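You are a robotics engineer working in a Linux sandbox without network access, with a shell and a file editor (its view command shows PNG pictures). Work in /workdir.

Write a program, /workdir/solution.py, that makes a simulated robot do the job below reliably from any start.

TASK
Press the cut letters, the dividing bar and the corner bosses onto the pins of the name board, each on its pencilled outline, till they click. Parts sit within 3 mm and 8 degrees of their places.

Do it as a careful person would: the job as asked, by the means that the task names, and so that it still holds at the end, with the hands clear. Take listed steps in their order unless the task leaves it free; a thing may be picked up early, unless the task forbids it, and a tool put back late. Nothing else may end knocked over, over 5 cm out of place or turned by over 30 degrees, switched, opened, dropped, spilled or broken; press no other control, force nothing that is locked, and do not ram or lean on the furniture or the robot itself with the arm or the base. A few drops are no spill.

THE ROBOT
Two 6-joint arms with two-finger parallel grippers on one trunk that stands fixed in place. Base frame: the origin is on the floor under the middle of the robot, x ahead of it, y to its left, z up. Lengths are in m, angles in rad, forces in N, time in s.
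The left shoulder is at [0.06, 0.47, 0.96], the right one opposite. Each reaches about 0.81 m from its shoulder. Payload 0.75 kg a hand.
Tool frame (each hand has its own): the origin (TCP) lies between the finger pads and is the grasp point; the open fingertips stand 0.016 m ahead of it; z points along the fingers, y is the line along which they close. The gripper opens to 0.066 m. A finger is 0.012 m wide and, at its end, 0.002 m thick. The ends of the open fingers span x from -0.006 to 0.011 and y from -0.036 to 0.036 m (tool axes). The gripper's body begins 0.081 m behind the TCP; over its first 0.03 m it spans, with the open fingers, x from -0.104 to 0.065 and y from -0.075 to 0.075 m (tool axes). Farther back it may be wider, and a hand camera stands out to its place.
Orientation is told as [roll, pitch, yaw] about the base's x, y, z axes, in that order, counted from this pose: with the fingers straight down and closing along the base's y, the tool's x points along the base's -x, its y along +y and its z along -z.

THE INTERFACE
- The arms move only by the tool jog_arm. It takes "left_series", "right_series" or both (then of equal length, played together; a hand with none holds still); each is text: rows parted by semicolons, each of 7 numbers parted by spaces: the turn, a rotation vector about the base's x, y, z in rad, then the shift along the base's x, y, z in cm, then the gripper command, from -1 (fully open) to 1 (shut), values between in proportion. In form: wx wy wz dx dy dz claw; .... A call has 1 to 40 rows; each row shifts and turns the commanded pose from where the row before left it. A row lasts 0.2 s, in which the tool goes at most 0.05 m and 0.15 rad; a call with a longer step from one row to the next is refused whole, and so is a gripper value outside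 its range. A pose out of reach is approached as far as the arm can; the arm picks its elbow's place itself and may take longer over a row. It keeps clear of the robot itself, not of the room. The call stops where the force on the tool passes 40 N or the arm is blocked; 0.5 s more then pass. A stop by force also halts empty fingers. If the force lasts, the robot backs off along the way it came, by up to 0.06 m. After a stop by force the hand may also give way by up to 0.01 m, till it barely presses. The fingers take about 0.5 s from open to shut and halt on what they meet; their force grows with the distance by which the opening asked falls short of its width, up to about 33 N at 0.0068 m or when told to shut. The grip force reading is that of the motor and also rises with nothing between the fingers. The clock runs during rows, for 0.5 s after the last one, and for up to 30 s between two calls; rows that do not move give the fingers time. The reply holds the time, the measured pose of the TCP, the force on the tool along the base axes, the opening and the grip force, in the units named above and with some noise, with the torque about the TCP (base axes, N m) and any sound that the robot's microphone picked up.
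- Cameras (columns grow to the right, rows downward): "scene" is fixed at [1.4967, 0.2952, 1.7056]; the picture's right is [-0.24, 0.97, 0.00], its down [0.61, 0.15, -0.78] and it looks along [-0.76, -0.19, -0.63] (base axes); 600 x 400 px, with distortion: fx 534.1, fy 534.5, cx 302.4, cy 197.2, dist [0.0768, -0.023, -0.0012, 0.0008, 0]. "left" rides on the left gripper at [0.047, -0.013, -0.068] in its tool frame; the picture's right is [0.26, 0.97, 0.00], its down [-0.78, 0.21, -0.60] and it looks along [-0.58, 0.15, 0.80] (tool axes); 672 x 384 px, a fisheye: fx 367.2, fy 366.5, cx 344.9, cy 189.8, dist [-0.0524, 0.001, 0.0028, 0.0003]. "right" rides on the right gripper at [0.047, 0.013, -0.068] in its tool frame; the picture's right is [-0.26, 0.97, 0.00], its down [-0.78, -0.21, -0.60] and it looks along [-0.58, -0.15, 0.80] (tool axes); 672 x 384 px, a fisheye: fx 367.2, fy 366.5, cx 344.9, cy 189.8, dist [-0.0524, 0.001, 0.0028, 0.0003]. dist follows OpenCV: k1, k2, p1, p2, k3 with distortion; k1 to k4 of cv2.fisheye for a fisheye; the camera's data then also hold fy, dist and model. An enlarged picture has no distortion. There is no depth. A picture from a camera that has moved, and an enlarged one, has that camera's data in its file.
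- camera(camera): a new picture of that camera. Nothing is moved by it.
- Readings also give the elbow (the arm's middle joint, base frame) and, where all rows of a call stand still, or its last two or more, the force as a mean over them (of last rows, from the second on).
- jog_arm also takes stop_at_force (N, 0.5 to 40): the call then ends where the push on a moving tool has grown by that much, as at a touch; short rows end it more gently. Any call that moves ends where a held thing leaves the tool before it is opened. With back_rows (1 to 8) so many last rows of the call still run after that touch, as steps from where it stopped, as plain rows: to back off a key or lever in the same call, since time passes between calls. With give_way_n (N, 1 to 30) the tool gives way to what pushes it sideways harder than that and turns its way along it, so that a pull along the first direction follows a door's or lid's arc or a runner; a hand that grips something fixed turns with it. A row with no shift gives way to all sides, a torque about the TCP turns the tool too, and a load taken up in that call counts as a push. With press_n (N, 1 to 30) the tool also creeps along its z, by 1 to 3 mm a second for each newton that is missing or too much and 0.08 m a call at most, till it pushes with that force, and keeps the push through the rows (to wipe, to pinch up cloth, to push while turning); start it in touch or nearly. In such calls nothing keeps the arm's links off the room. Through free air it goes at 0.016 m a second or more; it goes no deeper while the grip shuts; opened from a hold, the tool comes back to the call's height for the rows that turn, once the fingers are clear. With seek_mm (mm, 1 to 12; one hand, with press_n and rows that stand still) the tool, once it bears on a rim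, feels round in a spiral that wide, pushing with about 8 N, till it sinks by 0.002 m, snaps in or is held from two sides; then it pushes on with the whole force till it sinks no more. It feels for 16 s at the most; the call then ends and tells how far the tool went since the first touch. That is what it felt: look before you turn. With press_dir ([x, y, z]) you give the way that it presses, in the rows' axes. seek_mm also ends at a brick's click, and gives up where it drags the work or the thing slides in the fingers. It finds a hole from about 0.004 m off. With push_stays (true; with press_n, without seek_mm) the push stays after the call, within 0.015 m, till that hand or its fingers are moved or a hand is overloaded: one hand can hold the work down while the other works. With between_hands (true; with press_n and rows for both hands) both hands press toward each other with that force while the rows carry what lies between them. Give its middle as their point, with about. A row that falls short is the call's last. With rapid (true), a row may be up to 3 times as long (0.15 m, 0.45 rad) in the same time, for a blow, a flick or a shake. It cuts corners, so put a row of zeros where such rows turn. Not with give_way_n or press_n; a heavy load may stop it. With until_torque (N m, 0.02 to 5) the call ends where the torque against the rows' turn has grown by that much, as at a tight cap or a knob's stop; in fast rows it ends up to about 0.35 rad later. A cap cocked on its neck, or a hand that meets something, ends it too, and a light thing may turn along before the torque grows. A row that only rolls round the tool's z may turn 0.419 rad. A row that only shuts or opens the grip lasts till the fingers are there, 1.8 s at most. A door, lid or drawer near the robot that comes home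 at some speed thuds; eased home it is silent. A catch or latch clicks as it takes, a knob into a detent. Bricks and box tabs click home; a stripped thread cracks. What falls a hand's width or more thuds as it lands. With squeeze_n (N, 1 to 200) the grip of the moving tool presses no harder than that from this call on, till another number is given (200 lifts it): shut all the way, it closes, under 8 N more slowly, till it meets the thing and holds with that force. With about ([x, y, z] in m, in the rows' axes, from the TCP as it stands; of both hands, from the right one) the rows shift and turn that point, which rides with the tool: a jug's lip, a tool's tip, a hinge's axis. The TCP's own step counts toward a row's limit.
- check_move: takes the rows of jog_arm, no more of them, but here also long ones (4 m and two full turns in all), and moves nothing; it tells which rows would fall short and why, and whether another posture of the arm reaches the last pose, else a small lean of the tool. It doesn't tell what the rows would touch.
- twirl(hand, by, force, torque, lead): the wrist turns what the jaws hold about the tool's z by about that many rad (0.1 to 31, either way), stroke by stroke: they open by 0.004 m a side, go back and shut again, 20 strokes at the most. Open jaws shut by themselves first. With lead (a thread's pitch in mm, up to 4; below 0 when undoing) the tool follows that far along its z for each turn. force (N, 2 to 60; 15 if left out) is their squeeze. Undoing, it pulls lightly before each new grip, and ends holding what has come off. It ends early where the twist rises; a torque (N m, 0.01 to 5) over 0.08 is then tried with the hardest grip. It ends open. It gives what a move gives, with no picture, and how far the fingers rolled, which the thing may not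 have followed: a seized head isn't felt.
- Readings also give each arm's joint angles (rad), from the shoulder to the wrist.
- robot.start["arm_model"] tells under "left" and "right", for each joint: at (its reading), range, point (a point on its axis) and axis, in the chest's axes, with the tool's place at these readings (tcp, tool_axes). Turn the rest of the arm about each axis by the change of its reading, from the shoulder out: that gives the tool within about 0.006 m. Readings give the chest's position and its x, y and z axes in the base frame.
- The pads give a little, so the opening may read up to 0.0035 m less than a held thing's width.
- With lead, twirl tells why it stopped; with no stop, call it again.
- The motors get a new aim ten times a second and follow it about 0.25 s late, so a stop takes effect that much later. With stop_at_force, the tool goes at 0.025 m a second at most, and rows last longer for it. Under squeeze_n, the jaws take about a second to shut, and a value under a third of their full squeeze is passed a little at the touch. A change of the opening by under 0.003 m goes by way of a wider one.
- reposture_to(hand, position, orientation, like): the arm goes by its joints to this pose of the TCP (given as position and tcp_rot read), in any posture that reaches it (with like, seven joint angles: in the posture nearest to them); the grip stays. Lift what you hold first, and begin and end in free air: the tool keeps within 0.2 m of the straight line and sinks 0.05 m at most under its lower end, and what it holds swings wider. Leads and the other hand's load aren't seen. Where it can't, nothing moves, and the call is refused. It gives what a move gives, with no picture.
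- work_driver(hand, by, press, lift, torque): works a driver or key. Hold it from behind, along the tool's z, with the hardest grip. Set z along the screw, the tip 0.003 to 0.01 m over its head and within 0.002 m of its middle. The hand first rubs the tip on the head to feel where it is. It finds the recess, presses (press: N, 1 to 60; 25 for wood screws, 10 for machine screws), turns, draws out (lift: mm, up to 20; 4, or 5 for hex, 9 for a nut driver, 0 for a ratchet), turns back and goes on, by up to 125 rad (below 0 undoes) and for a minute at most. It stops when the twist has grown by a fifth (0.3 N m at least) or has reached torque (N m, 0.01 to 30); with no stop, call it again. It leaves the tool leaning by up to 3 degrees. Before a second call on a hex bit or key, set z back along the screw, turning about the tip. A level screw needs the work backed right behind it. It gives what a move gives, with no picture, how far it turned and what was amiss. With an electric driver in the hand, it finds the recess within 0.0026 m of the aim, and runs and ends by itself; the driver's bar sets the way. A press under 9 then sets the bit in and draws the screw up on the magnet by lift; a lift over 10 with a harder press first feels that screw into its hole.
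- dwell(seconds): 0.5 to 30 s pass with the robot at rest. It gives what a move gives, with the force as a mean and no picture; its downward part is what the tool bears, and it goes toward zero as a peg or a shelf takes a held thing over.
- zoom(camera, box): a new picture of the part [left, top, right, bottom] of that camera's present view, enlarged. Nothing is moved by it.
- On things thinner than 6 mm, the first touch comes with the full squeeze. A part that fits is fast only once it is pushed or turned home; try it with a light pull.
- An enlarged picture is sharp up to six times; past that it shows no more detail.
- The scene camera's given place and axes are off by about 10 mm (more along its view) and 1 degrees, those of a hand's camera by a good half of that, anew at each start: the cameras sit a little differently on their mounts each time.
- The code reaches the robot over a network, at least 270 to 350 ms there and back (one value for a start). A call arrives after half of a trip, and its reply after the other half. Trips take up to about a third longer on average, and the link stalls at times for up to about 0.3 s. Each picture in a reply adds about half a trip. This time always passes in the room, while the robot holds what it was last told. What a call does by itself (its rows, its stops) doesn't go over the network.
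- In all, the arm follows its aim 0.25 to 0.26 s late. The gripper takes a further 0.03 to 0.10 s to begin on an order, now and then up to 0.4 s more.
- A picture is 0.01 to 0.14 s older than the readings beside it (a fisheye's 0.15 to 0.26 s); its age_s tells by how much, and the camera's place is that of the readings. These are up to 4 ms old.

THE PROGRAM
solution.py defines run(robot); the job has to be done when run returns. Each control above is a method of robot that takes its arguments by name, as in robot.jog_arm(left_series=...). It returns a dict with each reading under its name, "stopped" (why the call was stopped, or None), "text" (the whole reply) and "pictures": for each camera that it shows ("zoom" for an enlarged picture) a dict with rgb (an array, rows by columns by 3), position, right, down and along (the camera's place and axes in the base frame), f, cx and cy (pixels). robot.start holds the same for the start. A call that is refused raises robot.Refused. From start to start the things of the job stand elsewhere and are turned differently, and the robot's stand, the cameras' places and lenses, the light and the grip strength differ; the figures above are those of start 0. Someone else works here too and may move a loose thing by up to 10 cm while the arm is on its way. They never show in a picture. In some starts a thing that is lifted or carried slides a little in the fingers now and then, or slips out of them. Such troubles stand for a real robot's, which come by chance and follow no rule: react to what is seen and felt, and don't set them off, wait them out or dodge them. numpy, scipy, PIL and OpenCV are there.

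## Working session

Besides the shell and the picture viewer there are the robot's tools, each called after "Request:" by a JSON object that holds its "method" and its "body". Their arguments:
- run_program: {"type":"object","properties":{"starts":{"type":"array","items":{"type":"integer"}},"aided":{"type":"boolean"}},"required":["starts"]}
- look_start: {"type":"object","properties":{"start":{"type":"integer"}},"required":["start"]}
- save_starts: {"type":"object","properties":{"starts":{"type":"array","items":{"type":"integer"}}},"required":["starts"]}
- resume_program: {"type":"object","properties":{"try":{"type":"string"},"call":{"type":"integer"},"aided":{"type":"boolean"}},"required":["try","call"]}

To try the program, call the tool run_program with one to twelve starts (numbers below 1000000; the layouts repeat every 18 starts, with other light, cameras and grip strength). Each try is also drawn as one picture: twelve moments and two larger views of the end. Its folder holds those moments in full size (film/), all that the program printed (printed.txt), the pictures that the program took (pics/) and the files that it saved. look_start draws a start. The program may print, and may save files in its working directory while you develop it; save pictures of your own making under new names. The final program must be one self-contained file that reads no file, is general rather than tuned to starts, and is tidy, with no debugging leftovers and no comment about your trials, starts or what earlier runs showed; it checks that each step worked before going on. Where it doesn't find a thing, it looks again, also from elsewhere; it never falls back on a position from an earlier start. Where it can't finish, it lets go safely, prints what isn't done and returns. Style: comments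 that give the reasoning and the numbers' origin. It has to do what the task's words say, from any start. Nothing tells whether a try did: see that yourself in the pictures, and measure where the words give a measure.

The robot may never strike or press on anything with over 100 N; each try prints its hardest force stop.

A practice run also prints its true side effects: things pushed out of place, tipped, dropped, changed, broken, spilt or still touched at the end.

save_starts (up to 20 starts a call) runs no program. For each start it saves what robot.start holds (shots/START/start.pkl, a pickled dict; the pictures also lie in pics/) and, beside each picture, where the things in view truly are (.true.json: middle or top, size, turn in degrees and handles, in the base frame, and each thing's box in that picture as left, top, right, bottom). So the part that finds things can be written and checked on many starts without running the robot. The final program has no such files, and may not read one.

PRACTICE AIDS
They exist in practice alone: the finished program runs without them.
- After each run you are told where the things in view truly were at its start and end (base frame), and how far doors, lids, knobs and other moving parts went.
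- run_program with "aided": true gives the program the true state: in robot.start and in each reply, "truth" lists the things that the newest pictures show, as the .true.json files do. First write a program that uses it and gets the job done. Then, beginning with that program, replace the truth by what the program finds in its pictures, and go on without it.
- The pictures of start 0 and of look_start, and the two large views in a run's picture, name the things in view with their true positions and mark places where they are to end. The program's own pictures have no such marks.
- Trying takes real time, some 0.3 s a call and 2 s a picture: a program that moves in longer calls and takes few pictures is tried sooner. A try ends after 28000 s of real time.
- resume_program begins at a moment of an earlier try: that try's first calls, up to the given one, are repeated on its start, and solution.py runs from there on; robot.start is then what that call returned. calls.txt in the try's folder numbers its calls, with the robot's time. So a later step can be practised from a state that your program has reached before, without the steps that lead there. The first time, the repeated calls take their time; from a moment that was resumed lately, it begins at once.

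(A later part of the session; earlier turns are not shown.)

```bash
cd /workdir && ls src dev runs | head -100 && wc -l src/* && cat src/40_arm.py
```

```text
dev:
T6.pkl
TR.pkl
b1.py
b2.py
b3.py
b4.py
bf.pkl
build.py
c1.py
e1.py
e2.py
e3.py
e4.py
fing.pkl
gen_drawing.py
kin.py
letters.txt
lint.py
m1.py
m2.py
m3.py
m4.py
mb.py
model1.pkl
out.sh
p1.py
p2.py
p3.py
p5.py
pins.pkl
q1.py
q2.py
q3.py
q4.py
q5.py
r1.py
s1.py
s2.py
s3.py
s4.py
show.py
sol.py
t1.py
t2.py
t3.py
t4.py
t5.py
t6.py
t7.py
tex.npy
views.pkl
vz.py
x1.py
x2.py
x3.py
x4.py
x5.py
x6.py
x7.py
x_base.py
x_debug.py

runs:
002_start1
003_start1
004_start1
005_start17
006_start17
007_start17
008_start17
009_start17
010_start17
010_start3
011_start1
011_start17
012_start10
012_start3
013_start10
013_start12
013_start3
014_start18
014_start19
014_start20
014_start21
014_start22
014_start23
014_start24
014_start25
014_start26
015_start27
015_start28
015_start29
015_start30
015_start31
015_start32
015_start33
015_start34
015_start35
   114 src/10_frames.py
   301 src/20_shapes.py
   191 src/20_shapes.py.in
   191 src/30_vision.py
    72 src/33_map.py
   221 src/35_finding.py
   196 src/40_arm.py
    93 src/50_survey.py
    79 src/60_grips.py
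   181 src/70_planning.py
   337 src/80_hand.py
   225 src/90_job.py
  2201 total
# ---------------------------------------------------------------------------------------------
# The arms. Lengths and ranges are those of robot.start["arm_model"]. The six joints are waist,
# shoulder, elbow, forearm roll, wrist pitch and wrist roll.
# ---------------------------------------------------------------------------------------------

SENSE = {'left': -1.0, 'right': 1.0}
SHOULDER = {'left': np.array([0.06, 0.47, 0.96]), 'right': np.array([0.06, -0.47, 0.96])}
UPPER_ARM, UPPER_BEND = np.hypot(0.3, 0.05955), np.arctan2(0.05955, 0.3)
FOREARM, HAND = 0.3, 0.1997
LOWEST = np.array([-3.05, -1.81, 0.4, -3.05, -1.83, -3.05])     # the elbow stays short of straight
HIGHEST = np.array([3.05, 1.22, 3.1, 3.05, 2.19, 3.05])
FULL_OPENING = 66 * MM

# Corners of the hand in the tool frame: fingertips, body, and the bracket that stands out behind.
HAND_CORNERS = np.array([(x, side * y, z) for side in (-1, 1) for x, y, z in (
    (-6, 36, 16), (8, 36, 16), (65, 75, -81), (-35, 75, -81), (-104, 40, -102))]) * MM


def forward(name, joints):
    """The tool's pose at these joint angles."""
    waist, shoulder, elbow, roll, pitch, twist = np.moveaxis(joints, -1, 0)
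    sense = SENSE[name]
    plane = about(2, sense * waist)
    forearm = plane @ about(1, shoulder + elbow)
    tool = forearm @ about(2, sense * roll) @ about(1, pitch) @ about(2, sense * twist)
    return frame(tool, SHOULDER[name] + (plane @ about(1, shoulder + UPPER_BEND))[..., 2]
                 * UPPER_ARM + forearm[..., 2] * FOREARM + tool[..., 2] * HAND)


def backward(name, pose):
    """Joint angles for a pose of the tool. Out of reach, the elbow comes out below its range."""
    sense = SENSE[name]
    x, y, z = np.moveaxis(pose[..., :3, 3] - pose[..., :3, 2] * HAND - SHOULDER[name], -1, 0)
    bend = np.arccos(np.clip((x * x + y * y + z * z - UPPER_ARM ** 2 - FOREARM ** 2)
                             / (2 * UPPER_ARM * FOREARM), -1, 1))
    upper = np.arctan2(np.hypot(x, y), z) - np.arctan2(FOREARM * np.sin(bend),
                                                       UPPER_ARM + FOREARM * np.cos(bend))
    bearing = np.arctan2(y, x)
    wrist = about(1, -upper - bend) @ about(2, -bearing) @ pose[..., :3, :3]
    return np.stack([sense * bearing, upper - UPPER_BEND, bend + UPPER_BEND,
                     sense * np.arctan2(wrist[..., 1, 2], wrist[..., 0, 2]),
                     np.arccos(np.clip(wrist[..., 2, 2], -1, 1)),
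                     sense * np.arctan2(wrist[..., 2, 1], -wrist[..., 2, 0])], -1)


def leaning(heading, lean):
    """Fingers down and leaning towards the heading, with the camera on the upper side.

    The camera is mounted 35 degrees off the fingers, so at that lean it looks straight down.
    """
    return about(2, heading) @ about(1, np.pi - np.asarray(lean)) @ about(2, np.pi)


def swing(name, start, end):
    """Poses from one to the other, round the waist; the hand turns about the upright only, so a
    part stays level. It never turns through pointing straight out, where the wrist roll ends."""
    x, y, z = (np.array([pose[:3, 3] - pose[:3, 2] * HAND for pose in (start, end)]) - SHOULDER[name]).T
    bearings = np.arctan2(y, x)
    sideways = (np.array([yaw_of(pose @ frame(about(2, np.pi / 2))) - np.pi / 2 for pose in (start, end)])
                - bearings) % (2 * np.pi)
    turn = np.diff(sideways + bearings)[0]
    rest = turn_of(start[:3, :3].T @ about(2, -turn) @ end[:3, :3])
    count = int(max(np.linalg.norm(end[:3, 3] - start[:3, 3]) / 0.02, abs(turn) / 0.08)) + 2
    share = np.linspace(0, 1, count)
    bearing, radius, height = (np.interp(share, (0, 1), values) for values in (bearings, np.hypot(x, y), z))
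    rotation = about(2, share * turn) @ start[:3, :3] @ turned(np.outer(share, rest))
    wrist = SHOULDER[name] + np.c_[radius * np.cos(bearing), radius * np.sin(bearing), height]
    return frame(rotation, wrist + rotation[:, :, 2] * HAND)


class Trouble(Exception):
    """A step didn't work out; the text says what was seen or felt."""


class Arm:
    """One arm, moved by its joints so that each joint's friction can be made up for.

    A joint stays put until the command leads it by enough. SLACK is half the width of that dead
    band; `sag`, its middle, is learnt from where the joints come to rest.
    """
    SLACK = np.array([2, 20, 5, 3, 4, 3]) * 1e-3
    CLOSE = np.array([1.2, 2, 3, 6, 5, 8]) * 1e-3       # each moves the tool by about 1 mm or less
    STIFFNESS = np.array([80, 230, 200, 12, 60, 5.0])   # N m / rad, from each joint's give under load
    PARKED = np.array([-0.3, -0.55, 2.0, 0, 1.6, 0])    # folded up beside the shoulder

    def __init__(self, robot, name):
        self.robot, self.name = robot, name
        self.claw, self.clicks = -1.0, 0
        self.read(robot.start)
        self.command, self.aim = self.told, self.joints
        self.sag = np.array([0, 0.024, 0, 0, 0, 0])
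        self.mount = inverse(self.told) @ camera_pose(robot.start['pictures'][name])

    def read(self, reply):
        self.reply = reply
        self.listen(reply)
        self.opening = reply[self.name + '_grip_width']
        self.force = np.array(reply[self.name + '_force'])
        self.joints = np.delete(reply[self.name + '_joint angles'], 2)
        roll, pitch, yaw = reply[self.name + '_tcp_rot']
        self.refine(frame(about(2, yaw) @ about(1, pitch) @ about(0, roll) @ about(1, np.pi),
                          reply[self.name + '_position']))

    def listen(self, reply):
        self.clicks += any(word in str(reply.get('heard')) for word in ('snap', 'click'))

    def refine(self, told):
        """The joint angles come in steps of 0.1 degree, the tool's pose to 1 mrad and 0.1 mm."""
        pose, noise = forward(self.name, self.joints), np.repeat([1e-3, 0.1 * MM], 3)
        slope = np.array([change_between(pose, near) / 1e-5 / noise
                          for near in forward(self.name, self.joints + 1e-5 * np.eye(6))])
        self.told = told
        self.joints = self.joints + np.linalg.solve(slope @ slope.T + np.eye(6) / 1.5e-3 ** 2,
                                                    slope @ (change_between(pose, told) / noise))

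    def play(self, aims, **options):
        """Send the arm through these commanded joint angles, a row or more for each."""
        rows, command, before = [], self.command, self.aim
        for aim in np.clip(aims, LOWEST, HIGHEST):
            step = change_between(command, forward(self.name, aim))
            pieces = int(max(np.linalg.norm(step[:3]) / 0.14, np.linalg.norm(step[3:]) / 0.045)) + 1
            for piece in range(1, pieces + 1):
                joints = before + (aim - before) * piece / pieces
                pose = forward(self.name, joints)
                numbers = np.r_[turn_of(pose[:3, :3] @ command[:3, :3].T),
                                (pose[:3, 3] - command[:3, 3]) * 100, self.claw]
                rows.append((' '.join(f'{n:.6f}' for n in numbers), pose, joints))
                command = pose
            before = aim
        for first in range(0, len(rows), 40):
            batch = rows[first:first + 40]
            series = {self.name + '_series': '; '.join(row[0] for row in batch)}
            self.read(self.robot.jog_arm(**series, **options))
            _, self.command, self.aim = batch[-1]
            if self.reply['stopped']:
                self.command, self.aim = self.told, self.joints     # as the robot does on a stop
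                raise Trouble(f"the {self.name} arm stopped: {self.reply['stopped']}")
            if any('out of reach' in key for key in self.reply):
                self.take_up_again()
                raise Trouble(f'the {self.name} arm fell short')

    def take_up_again(self):
        """A command that fell short ends at an unknown pose, so set a known one."""
        roll_pitch_yaw = self.reply[self.name + '_tcp_rot']
        self.command, self.aim = shifted(self.told, 5 * MM * UP), self.joints
        self.read(self.robot.reposture_to(hand=self.name, position=list(self.command[:3, 3]),
                                          orientation=list(roll_pitch_yaw)))

    def follow(self, path, **options):
        """Go through these joint angles, each joint led by its slack in the way that it turns."""
        start, path = self.joints, np.array(path)
        way = np.diff(np.vstack([start, path]), axis=0)
        turning = np.abs(path - start).max(0) > 0.5 * self.CLOSE
        lead = np.sign(way) * self.SLACK - self.sag
        aims = np.where(turning, np.vstack([start + lead[0], path + lead]), self.aim)
        self.play(np.vstack([aims, aims[-1:]]), **options)

        lag = (self.joints - self.aim) - (self.sag - np.sign(way[-1]) * self.SLACK)
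        self.sag = self.sag + 0.8 * lag * turning

    def glide(self, joints, pace=15 * MM, **options):
        """Go straight to nearby joint angles; `pace` is the length of a row."""
        step = change_between(forward(self.name, self.joints), forward(self.name, joints))
        count = int(max(np.linalg.norm(step[3:]), np.linalg.norm(step[:3]) * HAND) / pace) + 1
        self.follow(np.linspace(self.joints, joints, count + 1)[1:], **options)

    def settle(self, joints, tries=4):
        """Glide there again and again, till the joints read right."""
        for _ in range(tries):
            off = np.abs(joints - self.joints) > self.CLOSE
            if not off.any():
                return
            self.glide(np.where(off, joints, self.joints))

    def route(self, joints):
        count = int((np.abs(joints - self.joints) / [0.07, 0.07, 0.09, 0.14, 0.14, 0.14]).max()) + 2
        return np.linspace(self.joints, joints, count)

    def travel(self, joints, floor):
        """Go there by the joints, with the shoulder raised wherever the hand is under the floor."""
        path = self.route(joints)
        for _ in range(3):
            corners = carry_all(forward(self.name, path), HAND_CORNERS)
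            radius = np.linalg.norm((corners - SHOULDER[self.name])[..., :2], axis=-1)
            path[:, 1] -= (np.maximum(floor - corners[..., 2], 0) / (radius + 0.05)).max(1)
        self.follow(np.vstack([path[:1], path, path[-1:], joints]))

    def set_opening(self, opening):
        """The fingers go to this opening with the next move."""
        self.claw = float(np.clip(1 - 2 * opening / FULL_OPENING, -1, 1))

    def open_to(self, opening):
        self.set_opening(opening)
        self.play([self.aim])
```

```bash
cd /workdir && cat dev/x7.py && cat runs/017_start3/printed.txt | cut -c1-260 | head -80
```

```text
def run(robot):
    arms = [Arm(robot, n) for n in SENSE]
    for arm in arms:
        arm.take_up_again(); arm.travel(Arm.PARKED, arm.told[2, 3] - 30 * MM)
    arm = arms[1]
    for y in (0.0, -0.2):
      for heading, lean, z in ((0, 30, .775), (0, 30, .81), (0, 30, .85), (0, 39, .76), (0, 17, .76), (0, 10, .76), (15, 30, .76), (100, 30, .76), (130, 30, .76), (180, 30, .76)):
        if y and heading == 15: heading = -15
        R = leaning(heading * DEG, lean * DEG)
        poses = [frame(R, (0.40, y, 0.95))] + [frame(R, (0.40 - 0.007 * k, y, z)) for k in range(36)]
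        c, rows = arm.command, []
        for p in poses:
            rows.append(' '.join('%.5f' % n for n in np.r_[turn_of(p[:3, :3] @ c[:3, :3].T), (p[:3, 3] - c[:3, 3]) * 100, -1])); c = p
        try: t = robot.check_move(right_series='; '.join(rows))['text']
        except robot.Refused as e: t = str(e)
        print(y, heading, lean, z, 'corner dx,z', np.round(carry(frame(R), HAND_CORNERS)[[4, 9, 3, 8]][:, [0, 2]] + (0, z), 3).tolist(), t[:420].replace('\n', ' | '))
0.0 0 30 0.775 corner dx,z [[-0.141, 0.811], [-0.141, 0.811], [-0.071, 0.828], [-0.071, 0.828]] right hand would fall short: row 1, 2, 3, 4, 5, 6, 7, 8, 9, 10, 11, 12, 13, 14, 15, 16, 17, 18, 19, 20, 21, 22, 23, 24, 25, 26, 27, 28, 29, 30, 31, 32, 33, 34, 35, 
0.0 0 30 0.81 corner dx,z [[-0.141, 0.846], [-0.141, 0.846], [-0.071, 0.863], [-0.071, 0.863]] right hand would fall short: row 1, 2, 3, 4, 5, 6, 7, 8, 9, 10, 11, 12, 13, 14, 15, 16, 17, 18, 19, 20, 21, 22, 23, 24, 25, 26, 27, 28, 29, 30, 31, 32, 33, 34, 35, 3
0.0 0 30 0.85 corner dx,z [[-0.141, 0.886], [-0.141, 0.886], [-0.071, 0.903], [-0.071, 0.903]] right hand would fall short: row 1, 2, 3, 4, 5, 6, 7, 8, 9, 10, 11, 12, 13, 14, 15, 16, 17, 18, 19, 20, 21, 22, 23, 24, 25, 26, 27, 28, 29, 30, 31, 32, 33, 34, 35, 3
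0.0 0 39 0.76 corner dx,z [[-0.145, 0.774], [-0.145, 0.774], [-0.078, 0.801], [-0.078, 0.801]] right hand would fall short: row 1, 2, 3, 4, 5, 6, 7, 8, 9, 10, 11, 12, 13, 14, 15, 16, 17, 18, 19, 20, 21, 22, 23, 24, 25, 26, 27, 28, 29, 30, 31, 32, 33, 34, 35, 3
0.0 0 17 0.76 corner dx,z [[-0.129, 0.827], [-0.129, 0.827], [-0.057, 0.827], [-0.057, 0.827]] right hand would fall short: row 1, 2, 3, 4, 5, 6, 7, 8, 9, 10, 11, 12, 13, 14, 15, 16, 17, 18, 19, 20, 21, 22, 23, 24, 25, 26, 27, 28, 29, 30, 31, 32, 33, 34, 35, 3
0.0 0 10 0.76 corner dx,z [[-0.12, 0.842], [-0.12, 0.842], [-0.049, 0.834], [-0.049, 0.834]] right hand would fall short: row 1, 2, 3, 4, 5, 6, 7, 8, 9, 10, 11, 12, 13, 14, 15, 16, 17, 18, 19, 20, 21, 22, 23, 24, 25, 26, 27, 28, 29, 30, 31, 32, 33, 34, 35, 36,
0.0 15 30 0.76 corner dx,z [[-0.147, 0.796], [-0.126, 0.796], [-0.088, 0.813], [-0.049, 0.813]] right hand would fall short: row 1, 2, 3, 4, 5, 6, 7, 8, 9, 10, 11, 12, 13, 14, 15, 16, 17, 18, 19, 20, 21, 22, 23, 24, 25, 26, 27, 28, 29, 30, 31, 32, 33, 34, 35, 
0.0 100 30 0.76 corner dx,z [[-0.015, 0.796], [0.064, 0.796], [-0.062, 0.813], [0.086, 0.813]] right hand would fall short: row 25, 26, 27, 28, 29, 30, 31, 32, 33, 34, 35, 36, 37 (row 25: the arm would meet the robot's body; short by 0.009 m and 0.0 rad; no cl
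0.0 130 30 0.76 corner dx,z [[0.06, 0.796], [0.121, 0.796], [-0.012, 0.813], [0.103, 0.813]] right hand would fall short: row 28, 29, 30, 31, 32, 33, 34, 35, 36, 37 (row 28: the arm would meet the robot's body; short by 0.005 m and 0.0 rad; no clear posture re
0.0 180 30 0.76 corner dx,z [[0.141, 0.796], [0.141, 0.796], [0.071, 0.813], [0.071, 0.813]] right hand would fall short: row 1, 2, 3, 4, 5, 6, 7, 8, 9, 10, 11, 12, 33, 34, 35, 36, 37 (row 1: joint 5 at its end (1 is at the shoulder); short by 0.067 m and 0.07
-0.2 0 30 0.775 corner dx,z [[-0.141, 0.811], [-0.141, 0.811], [-0.071, 0.828], [-0.071, 0.828]] right hand would fall short: row 1, 2, 3, 4, 5, 6, 7, 8, 9, 10, 11, 12, 13, 14, 15, 16, 17, 18, 19, 20, 21, 22, 23, 24, 25, 26, 27, 28, 29, 30, 31, 32, 33, 34, 35,
-0.2 0 30 0.81 corner dx,z [[-0.141, 0.846], [-0.141, 0.846], [-0.071, 0.863], [-0.071, 0.863]] right hand would fall short: row 1, 2, 3, 4, 5, 6, 7, 8, 9, 10, 11, 12, 13, 14, 15, 16, 17, 18, 19, 20, 21, 22, 23, 24, 25, 26, 27, 28, 29, 30, 31, 32, 33, 34, 35, 
-0.2 0 30 0.85 corner dx,z [[-0.141, 0.886], [-0.141, 0.886], [-0.071, 0.903], [-0.071, 0.903]] right hand would fall short: row 1, 2, 3, 4, 5, 6, 7, 8, 9, 10, 11, 12, 13, 14, 15, 16, 17, 18, 19, 20, 21, 22, 23, 24, 25, 26, 27, 28, 29, 30, 31, 32, 33, 34, 35, 
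-0.2 0 39 0.76 corner dx,z [[-0.145, 0.774], [-0.145, 0.774], [-0.078, 0.801], [-0.078, 0.801]] right hand would fall short: row 1, 2, 3, 4, 5, 6, 7, 8, 9, 10, 11, 12, 13, 14, 15, 16, 17, 18, 19, 20, 21, 22, 23, 24, 25, 26, 27, 28, 29, 30, 31, 32, 33, 34, 35, 
-0.2 0 17 0.76 corner dx,z [[-0.129, 0.827], [-0.129, 0.827], [-0.057, 0.827], [-0.057, 0.827]] right hand would fall short: row 1, 2, 3, 4, 5, 6, 7, 8, 9, 10, 11, 12, 13, 14, 15, 16, 17, 18, 19, 20, 21, 22, 23, 24, 25, 26, 27, 28, 29, 30, 31, 32, 33, 34, 35, 
-0.2 0 10 0.76 corner dx,z [[-0.12, 0.842], [-0.12, 0.842], [-0.049, 0.834], [-0.049, 0.834]] right hand would fall short: row 1, 2, 3, 4, 5, 6, 7, 8, 9, 10, 11, 12, 13, 14, 15, 16, 17, 18, 19, 20, 21, 22, 23, 24, 25, 26, 27, 28, 29, 30, 31, 32, 33, 34, 35, 36
-0.2 -15 30 0.76 corner dx,z [[-0.126, 0.796], [-0.147, 0.796], [-0.049, 0.813], [-0.088, 0.813]] right hand would fall short: row 1, 2, 3, 4, 5, 6, 7, 8, 9, 10, 11, 12, 13, 14, 15, 16, 17, 18, 19, 20, 21, 22, 23, 24, 25, 26, 27, 28, 29, 30, 31, 32, 33, 34, 35
-0.2 100 30 0.76 corner dx,z [[-0.015, 0.796], [0.064, 0.796], [-0.062, 0.813], [0.086, 0.813]] right hand would fall short: row 25, 26, 27, 28, 29, 30, 31, 32, 33, 34, 35, 36, 37 (row 25: the arm would meet the robot's body; short by 0.009 m and 0.0 rad; no c
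-0.2 130 30 0.76 corner dx,z [[0.06, 0.796], [0.121, 0.796], [-0.012, 0.813], [0.103, 0.813]] right hand would fall short: row 28, 29, 30, 31, 32, 33, 34, 35, 36, 37 (row 28: the arm would meet the robot's body; short by 0.005 m and 0.0 rad; no clear posture r
-0.2 180 30 0.76 corner dx,z [[0.141, 0.796], [0.141, 0.796], [0.071, 0.813], [0.071, 0.813]] right hand would fall short: row 33, 34, 35, 36, 37 (row 33: the arm would meet the robot's body; short by 0.004 m and 0.0 rad; no clear posture reaches the last pose
```

```bash
cd /workdir && cat src/80_hand.py
```

```text
# ---------------------------------------------------------------------------------------------
# What one hand does: look, take, carry, lay down and press on.
# ---------------------------------------------------------------------------------------------

LOOK_HEIGHT = 40 * MM       # over a part; it is then in view between the open fingers
CARRY_HEIGHT = 46 * MM      # over the table: 17 mm above a seated boss, and a short way to fall
ENGAGED = 6.5 * MM          # a part that has sunk to this height has its pins 3 mm deep in its holes
MOST_PRESS = 22             # N; letters click at about 4 N and bosses at about 10 N


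def misfit(shape, goal, pose):
    """How far a part's worst hole is beside its pin, and how high its holes are over the board."""
    holes = carry(inverse(goal) @ pose, shape.holes) - shape.holes
    return np.linalg.norm(holes[:, :2], axis=1).max(), holes[:, 2]


class Hand:
    """An arm with its camera. `held` is the pose of the part in its fingers, in the tool frame."""

    def __init__(self, arm, bench):
        self.arm, self.bench, self.survey = arm, bench, bench.survey
        self.part = self.held = None

    def tool(self):
        return self.survey.tool(self.arm)

    def joints_for(self, pose):
        return self.survey.joints_for(self.arm, pose)

    # ---- Looking

    def look(self, wide=False):
        """An enlarged picture: 64 degrees across, or 100 to take in the bar."""
        reply = enlarge(self.arm.robot, self.arm.name, (0, -0.05), 1.2 if wide else 0.62)
        picture = Picture(reply['pictures']['zoom'])
        self.arm.listen(reply)
        self.arm.refine(picture.told @ inverse(self.arm.mount))
        self.cover_fingers(picture)
        return picture

    def cover_fingers(self, picture):
        picture.blind[:] = 0
        for side in (-1, 1):
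            corners = finger_corners(self.arm.opening - MM, side, 70 * MM)
            picture.cover(carry(inverse(self.survey.mount(self.arm)), corners))

    def see_fingers(self, picture):
        """Where the fingers are in the picture tells how the camera is mounted."""
        def view(state):
            return inverse(self.survey.mount(self.arm, state))

        def model(pose):
            return finger_edges(self.arm.opening, inverse(pose)[:3, 3])

        guess, prior = self.survey.expect(view, spread(0.1 * DEG, 0.15 * MM))
        picture.blind[:] = 0
        result = fit(picture, model, guess, prior)
        if result.share < 0.7:
            result = max((search(picture, model, guess, prior, 9 * MM, 3 * MM, start=guess @ level(0, 0, z))
                          for z in (-6 * MM, 0, 6 * MM)), key=lambda one: one.found)
        if result.share > 0.5:
            self.survey.learn(view, prior, result)
        self.cover_fingers(picture)
        return result.share > 0.5

    def see_board(self, picture, in_front=()):
        """The board's pose by this picture. A right fit finds over half of the edges, a wrong one a quarter."""
        def view(state):
            return inverse(self.survey.camera(self.arm, state)) @ self.survey.board(state)

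        model = board_model(list(self.bench.seated.values()), in_front)
        guess, prior = self.survey.expect(view, spread(0.12 * DEG, 0.4 * MM))
        result = fit(picture, model, guess, prior, (3, 2, 1, 0.5, 0.25))
        if result.share < 0.6:
            prior = prior + spread([0.2 * DEG, 0.2 * DEG, 2 * DEG], [10 * MM, 10 * MM, MM])
            wider = search(picture, model, guess, prior, 32 * MM, 7 * MM, (-4 * DEG, 0, 4 * DEG))
            if wider.found > 1.2 * result.found and wider.share > 0.42:
                self.survey.loosen_board(10 * MM, 2 * DEG)
                result = wider
            guess, prior = self.survey.expect(view, spread(0.12 * DEG, 0.4 * MM))
            result = fit(picture, model, guess, prior, (1, 0.5, 0.25), result.pose)
        if result.share < 0.42 or result.found < 40:
            raise Trouble(f'the {self.arm.name} camera shows no board where it was')
        self.survey.learn(view, prior, result)
        return self.survey.camera(self.arm) @ result.pose

    def see_lying(self, picture, shape, pose):
        """Where a part lies that should be near this pose. Its depth also calibrates the arm."""
        table = self.survey.table()

        def view(state):
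            return inverse(self.survey.camera(self.arm, state)) @ shifted(pose, (self.survey.table(state) - table) * UP)

        guess, prior = self.survey.expect(view, spread(0.12 * DEG, 0.4 * MM))
        prior = prior + lying_spread(shape, pose[2, 3] > table + 6 * MM, 5 * DEG)
        result = search(picture, shape.model, guess, prior, 18 * MM, 6 * MM, (0, -6 * DEG, 6 * DEG),
                        (2, 1, 0.6) if shape is BOSS else (1.5, 1, 0.5, 0.25))
        if result.share < 0.45:
            raise Trouble(f'the {self.arm.name} camera shows no {shape.name} where it was')
        if shape is not BOSS:
            self.survey.learn(view, prior, result)
            return self.survey.camera(self.arm) @ result.pose
        # A boss's size tells little of its depth, so follow the line of sight down to where it stands.
        camera = self.survey.camera(self.arm)
        ray = carry(camera @ result.pose, 10 * MM * UP) - camera[:3, 3]
        middle = camera[:3, 3] + ray * (pose[2, 3] + 10 * MM - camera[2, 3]) / ray[2]
        return level(*middle[:2], pose[2, 3], yaw_of(pose))

    def see_held(self, picture):
        """Measure anew how the part sits in the fingers; it may have slid in them."""
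        shape, mount = self.part.shape, self.survey.mount(self.arm)
        guess = inverse(mount) @ self.held
        prior = spread(0.2 * DEG if shape is BOSS else 1.5 * DEG, 2 * MM)
        result = fit(picture, shape.model, guess, prior, (2, 1, 0.5, 0.5, 0.25))
        if result.share < 0.5:
            prior = spread(0.2 * DEG if shape is BOSS else 8 * DEG, 5 * MM)
            result = max(result, search(picture, shape.model, guess, prior, 8 * MM, 4 * MM),
                         key=lambda one: one.found)
        if result.share < 0.35:
            raise Trouble(f'the {self.arm.name} camera shows no {shape.name} in the fingers')
        self.held = mount @ result.pose
        return result.pose

    def measure(self, home):
        """Where the held part has to go. One picture shows it and the board, so the arm's errors drop out."""
        picture = self.look(self.part.shape is BAR)
        seen = self.see_held(picture)
        goal = self.see_board(picture, [Part(self.part.shape, seen)]) @ home
        self.held = self.survey.mount(self.arm) @ seen
        return goal

    # ---- Moving

    def travel(self, joints):
        """Move the empty hand, well above all that lies under its way."""
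        corners = carry_all(self.survey.tool(self.arm, joints=self.arm.route(joints)), HAND_CORNERS)
        tallest = lookup(widened(self.bench.clutter, 20 * MM), corners).max()
        self.arm.travel(joints, self.survey.table() + max(tallest, 35 * MM) + 35 * MM)

    def park(self):
        if np.abs(self.arm.joints - Arm.PARKED).max() > 0.1:
            self.travel(Arm.PARKED)

    def rise(self, height):
        self.arm.glide(self.joints_for(shifted(self.tool(), height * UP)))

    def settle_at(self, pose, tries):
        joints = self.joints_for(pose)
        if joints[2] < LOWEST[2] or abs(joints[5] - self.arm.joints[5]) > 1:
            raise Trouble(f'the {self.arm.name} arm is badly placed for the next move')
        self.arm.settle(joints, tries)
        return pose[:3, 3] - self.tool()[:3, 3]

    def view_board(self, sideways, lean, opening, depth):
        """Look down on the board, at a point this far in from its edges on the arm's side."""
        board, shoulder = self.survey.board(), SHOULDER[self.arm.name]
        spot = np.clip(carry(inverse(board), shoulder)[:2], depth - BOARD_HALF, BOARD_HALF - depth)
        way = (carry(board, np.r_[spot, 0]) - shoulder) * (1, 1, 0)
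        rotation = leaning(np.arctan2(way[1], way[0]) - SENSE[self.arm.name] * sideways, lean)
        for share in np.arange(1, 0.5, -0.02):
            joints = self.joints_for(frame(rotation, (*(shoulder + share * way)[:2], board[2, 3] + 80 * MM)))
            if joints[2] > 0.7:
                break
        self.arm.set_opening(opening)
        self.travel(joints)
        return self.look()

    def calibrate(self):
        """Views with the wrist turned different ways tell the joints' offsets apart."""
        good = 0
        for view in ((0.5, 30 * DEG, 40 * MM, 80 * MM), (-0.7, 38 * DEG, 20 * MM, 50 * MM),
                     (1.5, 20 * DEG, 56 * MM, 50 * MM), (-0.4, 38 * DEG, 30 * MM, 95 * MM),
                     (0.9, 38 * DEG, 50 * MM, 30 * MM), (-1.3, 25 * DEG, 40 * MM, 30 * MM)):
            picture = self.view_board(*view)
            try:
                if self.see_fingers(picture):
                    self.see_board(picture)
                    good += 1
            except Trouble as trouble:
                print(f'Looking from elsewhere: {trouble}.')
            if good == 3:
                return
        raise Trouble(f'the {self.arm.name} arm could not be calibrated')

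    # ---- Taking and carrying

    def take(self, leg):
        """Find the part again from close by, and shut the fingers on it."""
        shape, arm = leg.part.shape, self.arm
        arm.set_opening(FULL_OPENING)
        self.travel(self.joints_for(shifted(leg.start @ leg.grip, LOOK_HEIGHT * UP)))
        leg.start = self.see_lying(self.look(shape is BAR), shape, leg.start)
        leg.part.pose = leg.start
        arm.set_opening(leg.width + ROOM_TO_TAKE)
        self.settle_at(shifted(leg.start @ leg.grip, 17 * MM * UP), 3)
        if np.linalg.norm(self.settle_at(leg.start @ leg.grip, 4)) > 3.5 * MM:
            raise Trouble(f'the fingers did not get down beside the {shape.name}')
        arm.open_to(0)
        self.part, self.held = leg.part, inverse(self.tool()) @ leg.start
        if not -3.5 * MM < arm.opening - leg.width < 1.5 * MM:      # the pads give a little
            self.release()
            raise Trouble(f'the fingers did not shut to the width of the {shape.name}')

    def check_hold(self):
        if self.arm.opening < 4 * MM:
            raise Trouble(f'the {self.part.shape.name} has left the fingers')

    def carry_to(self, goal, height):
        """Bring the part to this height over the goal, no higher on the way than is needed."""
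        start, end = self.tool(), goal @ inverse(self.held)
        lift = self.survey.table() + CARRY_HEIGHT - np.array([(start @ self.held)[2, 3], goal[2, 3]])
        path = swing(self.arm.name, shifted(start, lift[0] * UP), shifted(end, lift[1] * UP))
        points = carry_all(path, np.vstack([carry(self.held, self.part.shape.corners[::5]), BODY_POINTS]))
        below = lookup(widened(self.bench.heights(self.part), 8 * MM), points) + self.survey.table()
        joints = self.joints_for(shifted(path, max((below + 15 * MM - points[..., 2]).max(), 0) * UP))
        if np.abs(np.diff(np.vstack([self.arm.joints, joints]), axis=0)).max() > 0.8:
            raise Trouble(f'the {self.arm.name} arm has no smooth way to carry the {self.part.shape.name}')
        self.arm.glide(joints[0], 10 * MM)
        self.check_hold()
        self.arm.follow(joints[1:])
        self.check_hold()
        self.settle_at(shifted(end, height * UP), 1)

    def lay_down(self, goal):
        """Set the part down till it bears on what is below, and let go."""
        self.settle_at(shifted(goal, 8 * MM * UP) @ inverse(self.held), 3)
        short = self.settle_at(shifted(goal, -MM * UP) @ inverse(self.held), 2)[2]
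        if short < -7 * MM:
            raise Trouble(f'the {self.part.shape.name} met something above its spot')
        self.part.pose = shifted(self.tool() @ self.held, (goal - self.tool() @ self.held)[2, 3] * UP)
        self.release()

    def release(self):
        """Open just enough to clear the part, not its neighbours, and draw back upwards."""
        self.part = self.held = None
        self.arm.open_to(self.arm.opening + ROOM_TO_LEAVE + MM)
        self.rise(LOOK_HEIGHT)

    # ---- Pressing on

    def slopes(self):
        """How the held part turns and shifts, in its own axes, with each joint."""
        now = self.tool() @ self.held
        near = self.survey.tool(self.arm, joints=self.arm.joints + 1e-5 * np.eye(6)) @ self.held
        return np.column_stack([change_between(now, pose) / 1e-5 for pose in near])

    def creep(self, goal, drop):
        """One small step towards the spot over the goal, and downwards by `drop`.

        Steps over 1.2 mm would shake the joints. The shoulder only ever goes down: turned round,
        it would stick for 20 mm of command and let the other joints pull the part aside.
        """
        lever, slopes = self.part.shape.lever, self.slopes()
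        wanted = np.r_[-change_between(goal, self.tool() @ self.held)[:5], -drop]
        weights = 1 / np.r_[np.full(2, min(DEG, 0.8 * MM / lever)), 0.2 * MM / lever, np.array([0.2, 0.2, 0.3]) * MM]
        for shoulder in (1, 0):
            weighted = slopes * weights[:, None] * [1, shoulder, 1, 1, 1, 1]
            step = np.linalg.solve(weighted.T @ weighted + np.eye(6) / 0.01 ** 2, weighted.T @ (wanted * weights))
            if step[1] >= 0:
                break
        size = np.linalg.norm((slopes @ step).reshape(2, 3), axis=1) / (0.006, 1.2 * MM)
        self.arm.play([self.arm.aim + step / max(*size, 1)])
        self.check_hold()

    def line_up(self, home):
        """Bring the holes over the pins, 2 mm above their tips."""
        shape = self.part.shape
        goal = self.measure(home)
        self.settle_at(shifted(goal, 22 * MM * UP) @ inverse(self.held), 3)
        self.settle_at(shifted(goal, 16 * MM * UP) @ inverse(self.held), 1)
        for _ in range(3):
            for _ in range(14):
                beside, heights = misfit(shape, goal, self.tool() @ self.held)
                if beside < 0.4 * MM and heights.min() < PIN_HEIGHT + 2.5 * MM:
                    break
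                self.creep(goal, np.clip(heights.min() - PIN_HEIGHT - 2 * MM, 0, 0.9 * MM))
            goal = self.measure(home)
            if misfit(shape, goal, self.tool() @ self.held)[0] < 0.8 * MM:
                break
        return goal

    def thread_on(self, home):
        """Lower the part onto its pins; tell whether they are in its holes.

        A hole finds its pin from 0.7 mm off. Where the part rests on the tips instead, it is
        measured again and then led round in a ring under a light touch.
        """
        shape, goal = self.part.shape, self.line_up(home)
        free = np.mean([self.arm.force[2], 2.5])        # friction reads as 2 to 3 N on the way down
        for x, y in [(0, 0), (0, 0), *ellipse(0.9 * MM, 0.9 * MM, 6)]:
            aim, bearing = goal @ level(x, y), 0
            for _ in range(20):
                beside, heights = misfit(shape, aim, self.tool() @ self.held)
                touching = self.arm.force[2] > free + 3
                bearing += touching
                if heights.min() < 2.5 * MM or bearing > (2 if beside < 0.3 * MM else 7):
                    break
                at_tips = heights.min() > PIN_HEIGHT - MM and beside > 0.45 * MM
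                self.creep(aim, 0 if touching else 0.3 * MM if at_tips else 0.9 * MM)
            if (x, y) == (0, 0) or heights.max() < ENGAGED + MM:
                self.survey.loosen_board(0.5 * MM, 0.2 * DEG)
                goal = self.measure(home)
                beside, heights = misfit(shape, goal, self.tool() @ self.held)
                if heights.max() < ENGAGED and beside < 1.5 * MM:
                    return True
                if heights.min() < ENGAGED and beside > 2.5 * MM:       # down beside the pins
                    return False
        return False

    def press(self):
        """Push straight down, harder and harder, till it clicks; tell whether it did.

        The joints act as springs, so each is given the extra angle that its share of the force needs.
        """
        arm = self.arm
        clicks, aim, per_newton = arm.clicks, arm.aim, -self.slopes()[5] / Arm.STIFFNESS
        for force in range(2, MOST_PRESS + 1, 2):
            arm.play([aim + force * per_newton])
            if arm.clicks > clicks or arm.force[2] > MOST_PRESS:
                break
        for share in (0.6, 0.3):
            arm.play([aim + share * force * per_newton])
        self.survey.loosen_board(MM, 0.5 * DEG)

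    def inspect(self, shape, home):
        """Look at a part that has been let go on the board: its pose, and its place's."""
        self.arm.open_to(FULL_OPENING)
        picture = self.look(shape is BAR)
        camera = self.survey.camera(self.arm)
        result = fit(picture, shape.model, inverse(camera) @ self.survey.board() @ home,
                     spread(0.1 * DEG if shape is BOSS else 2 * DEG, 3 * MM), (3, 2, 1, 0.5, 0.25))
        goal = self.see_board(picture, [Part(shape, result.pose)]) @ home
        if result.share < 0.35:
            raise Trouble(f'the {self.arm.name} camera shows no {shape.name} on its outline')
        return self.survey.camera(self.arm) @ result.pose, goal
```

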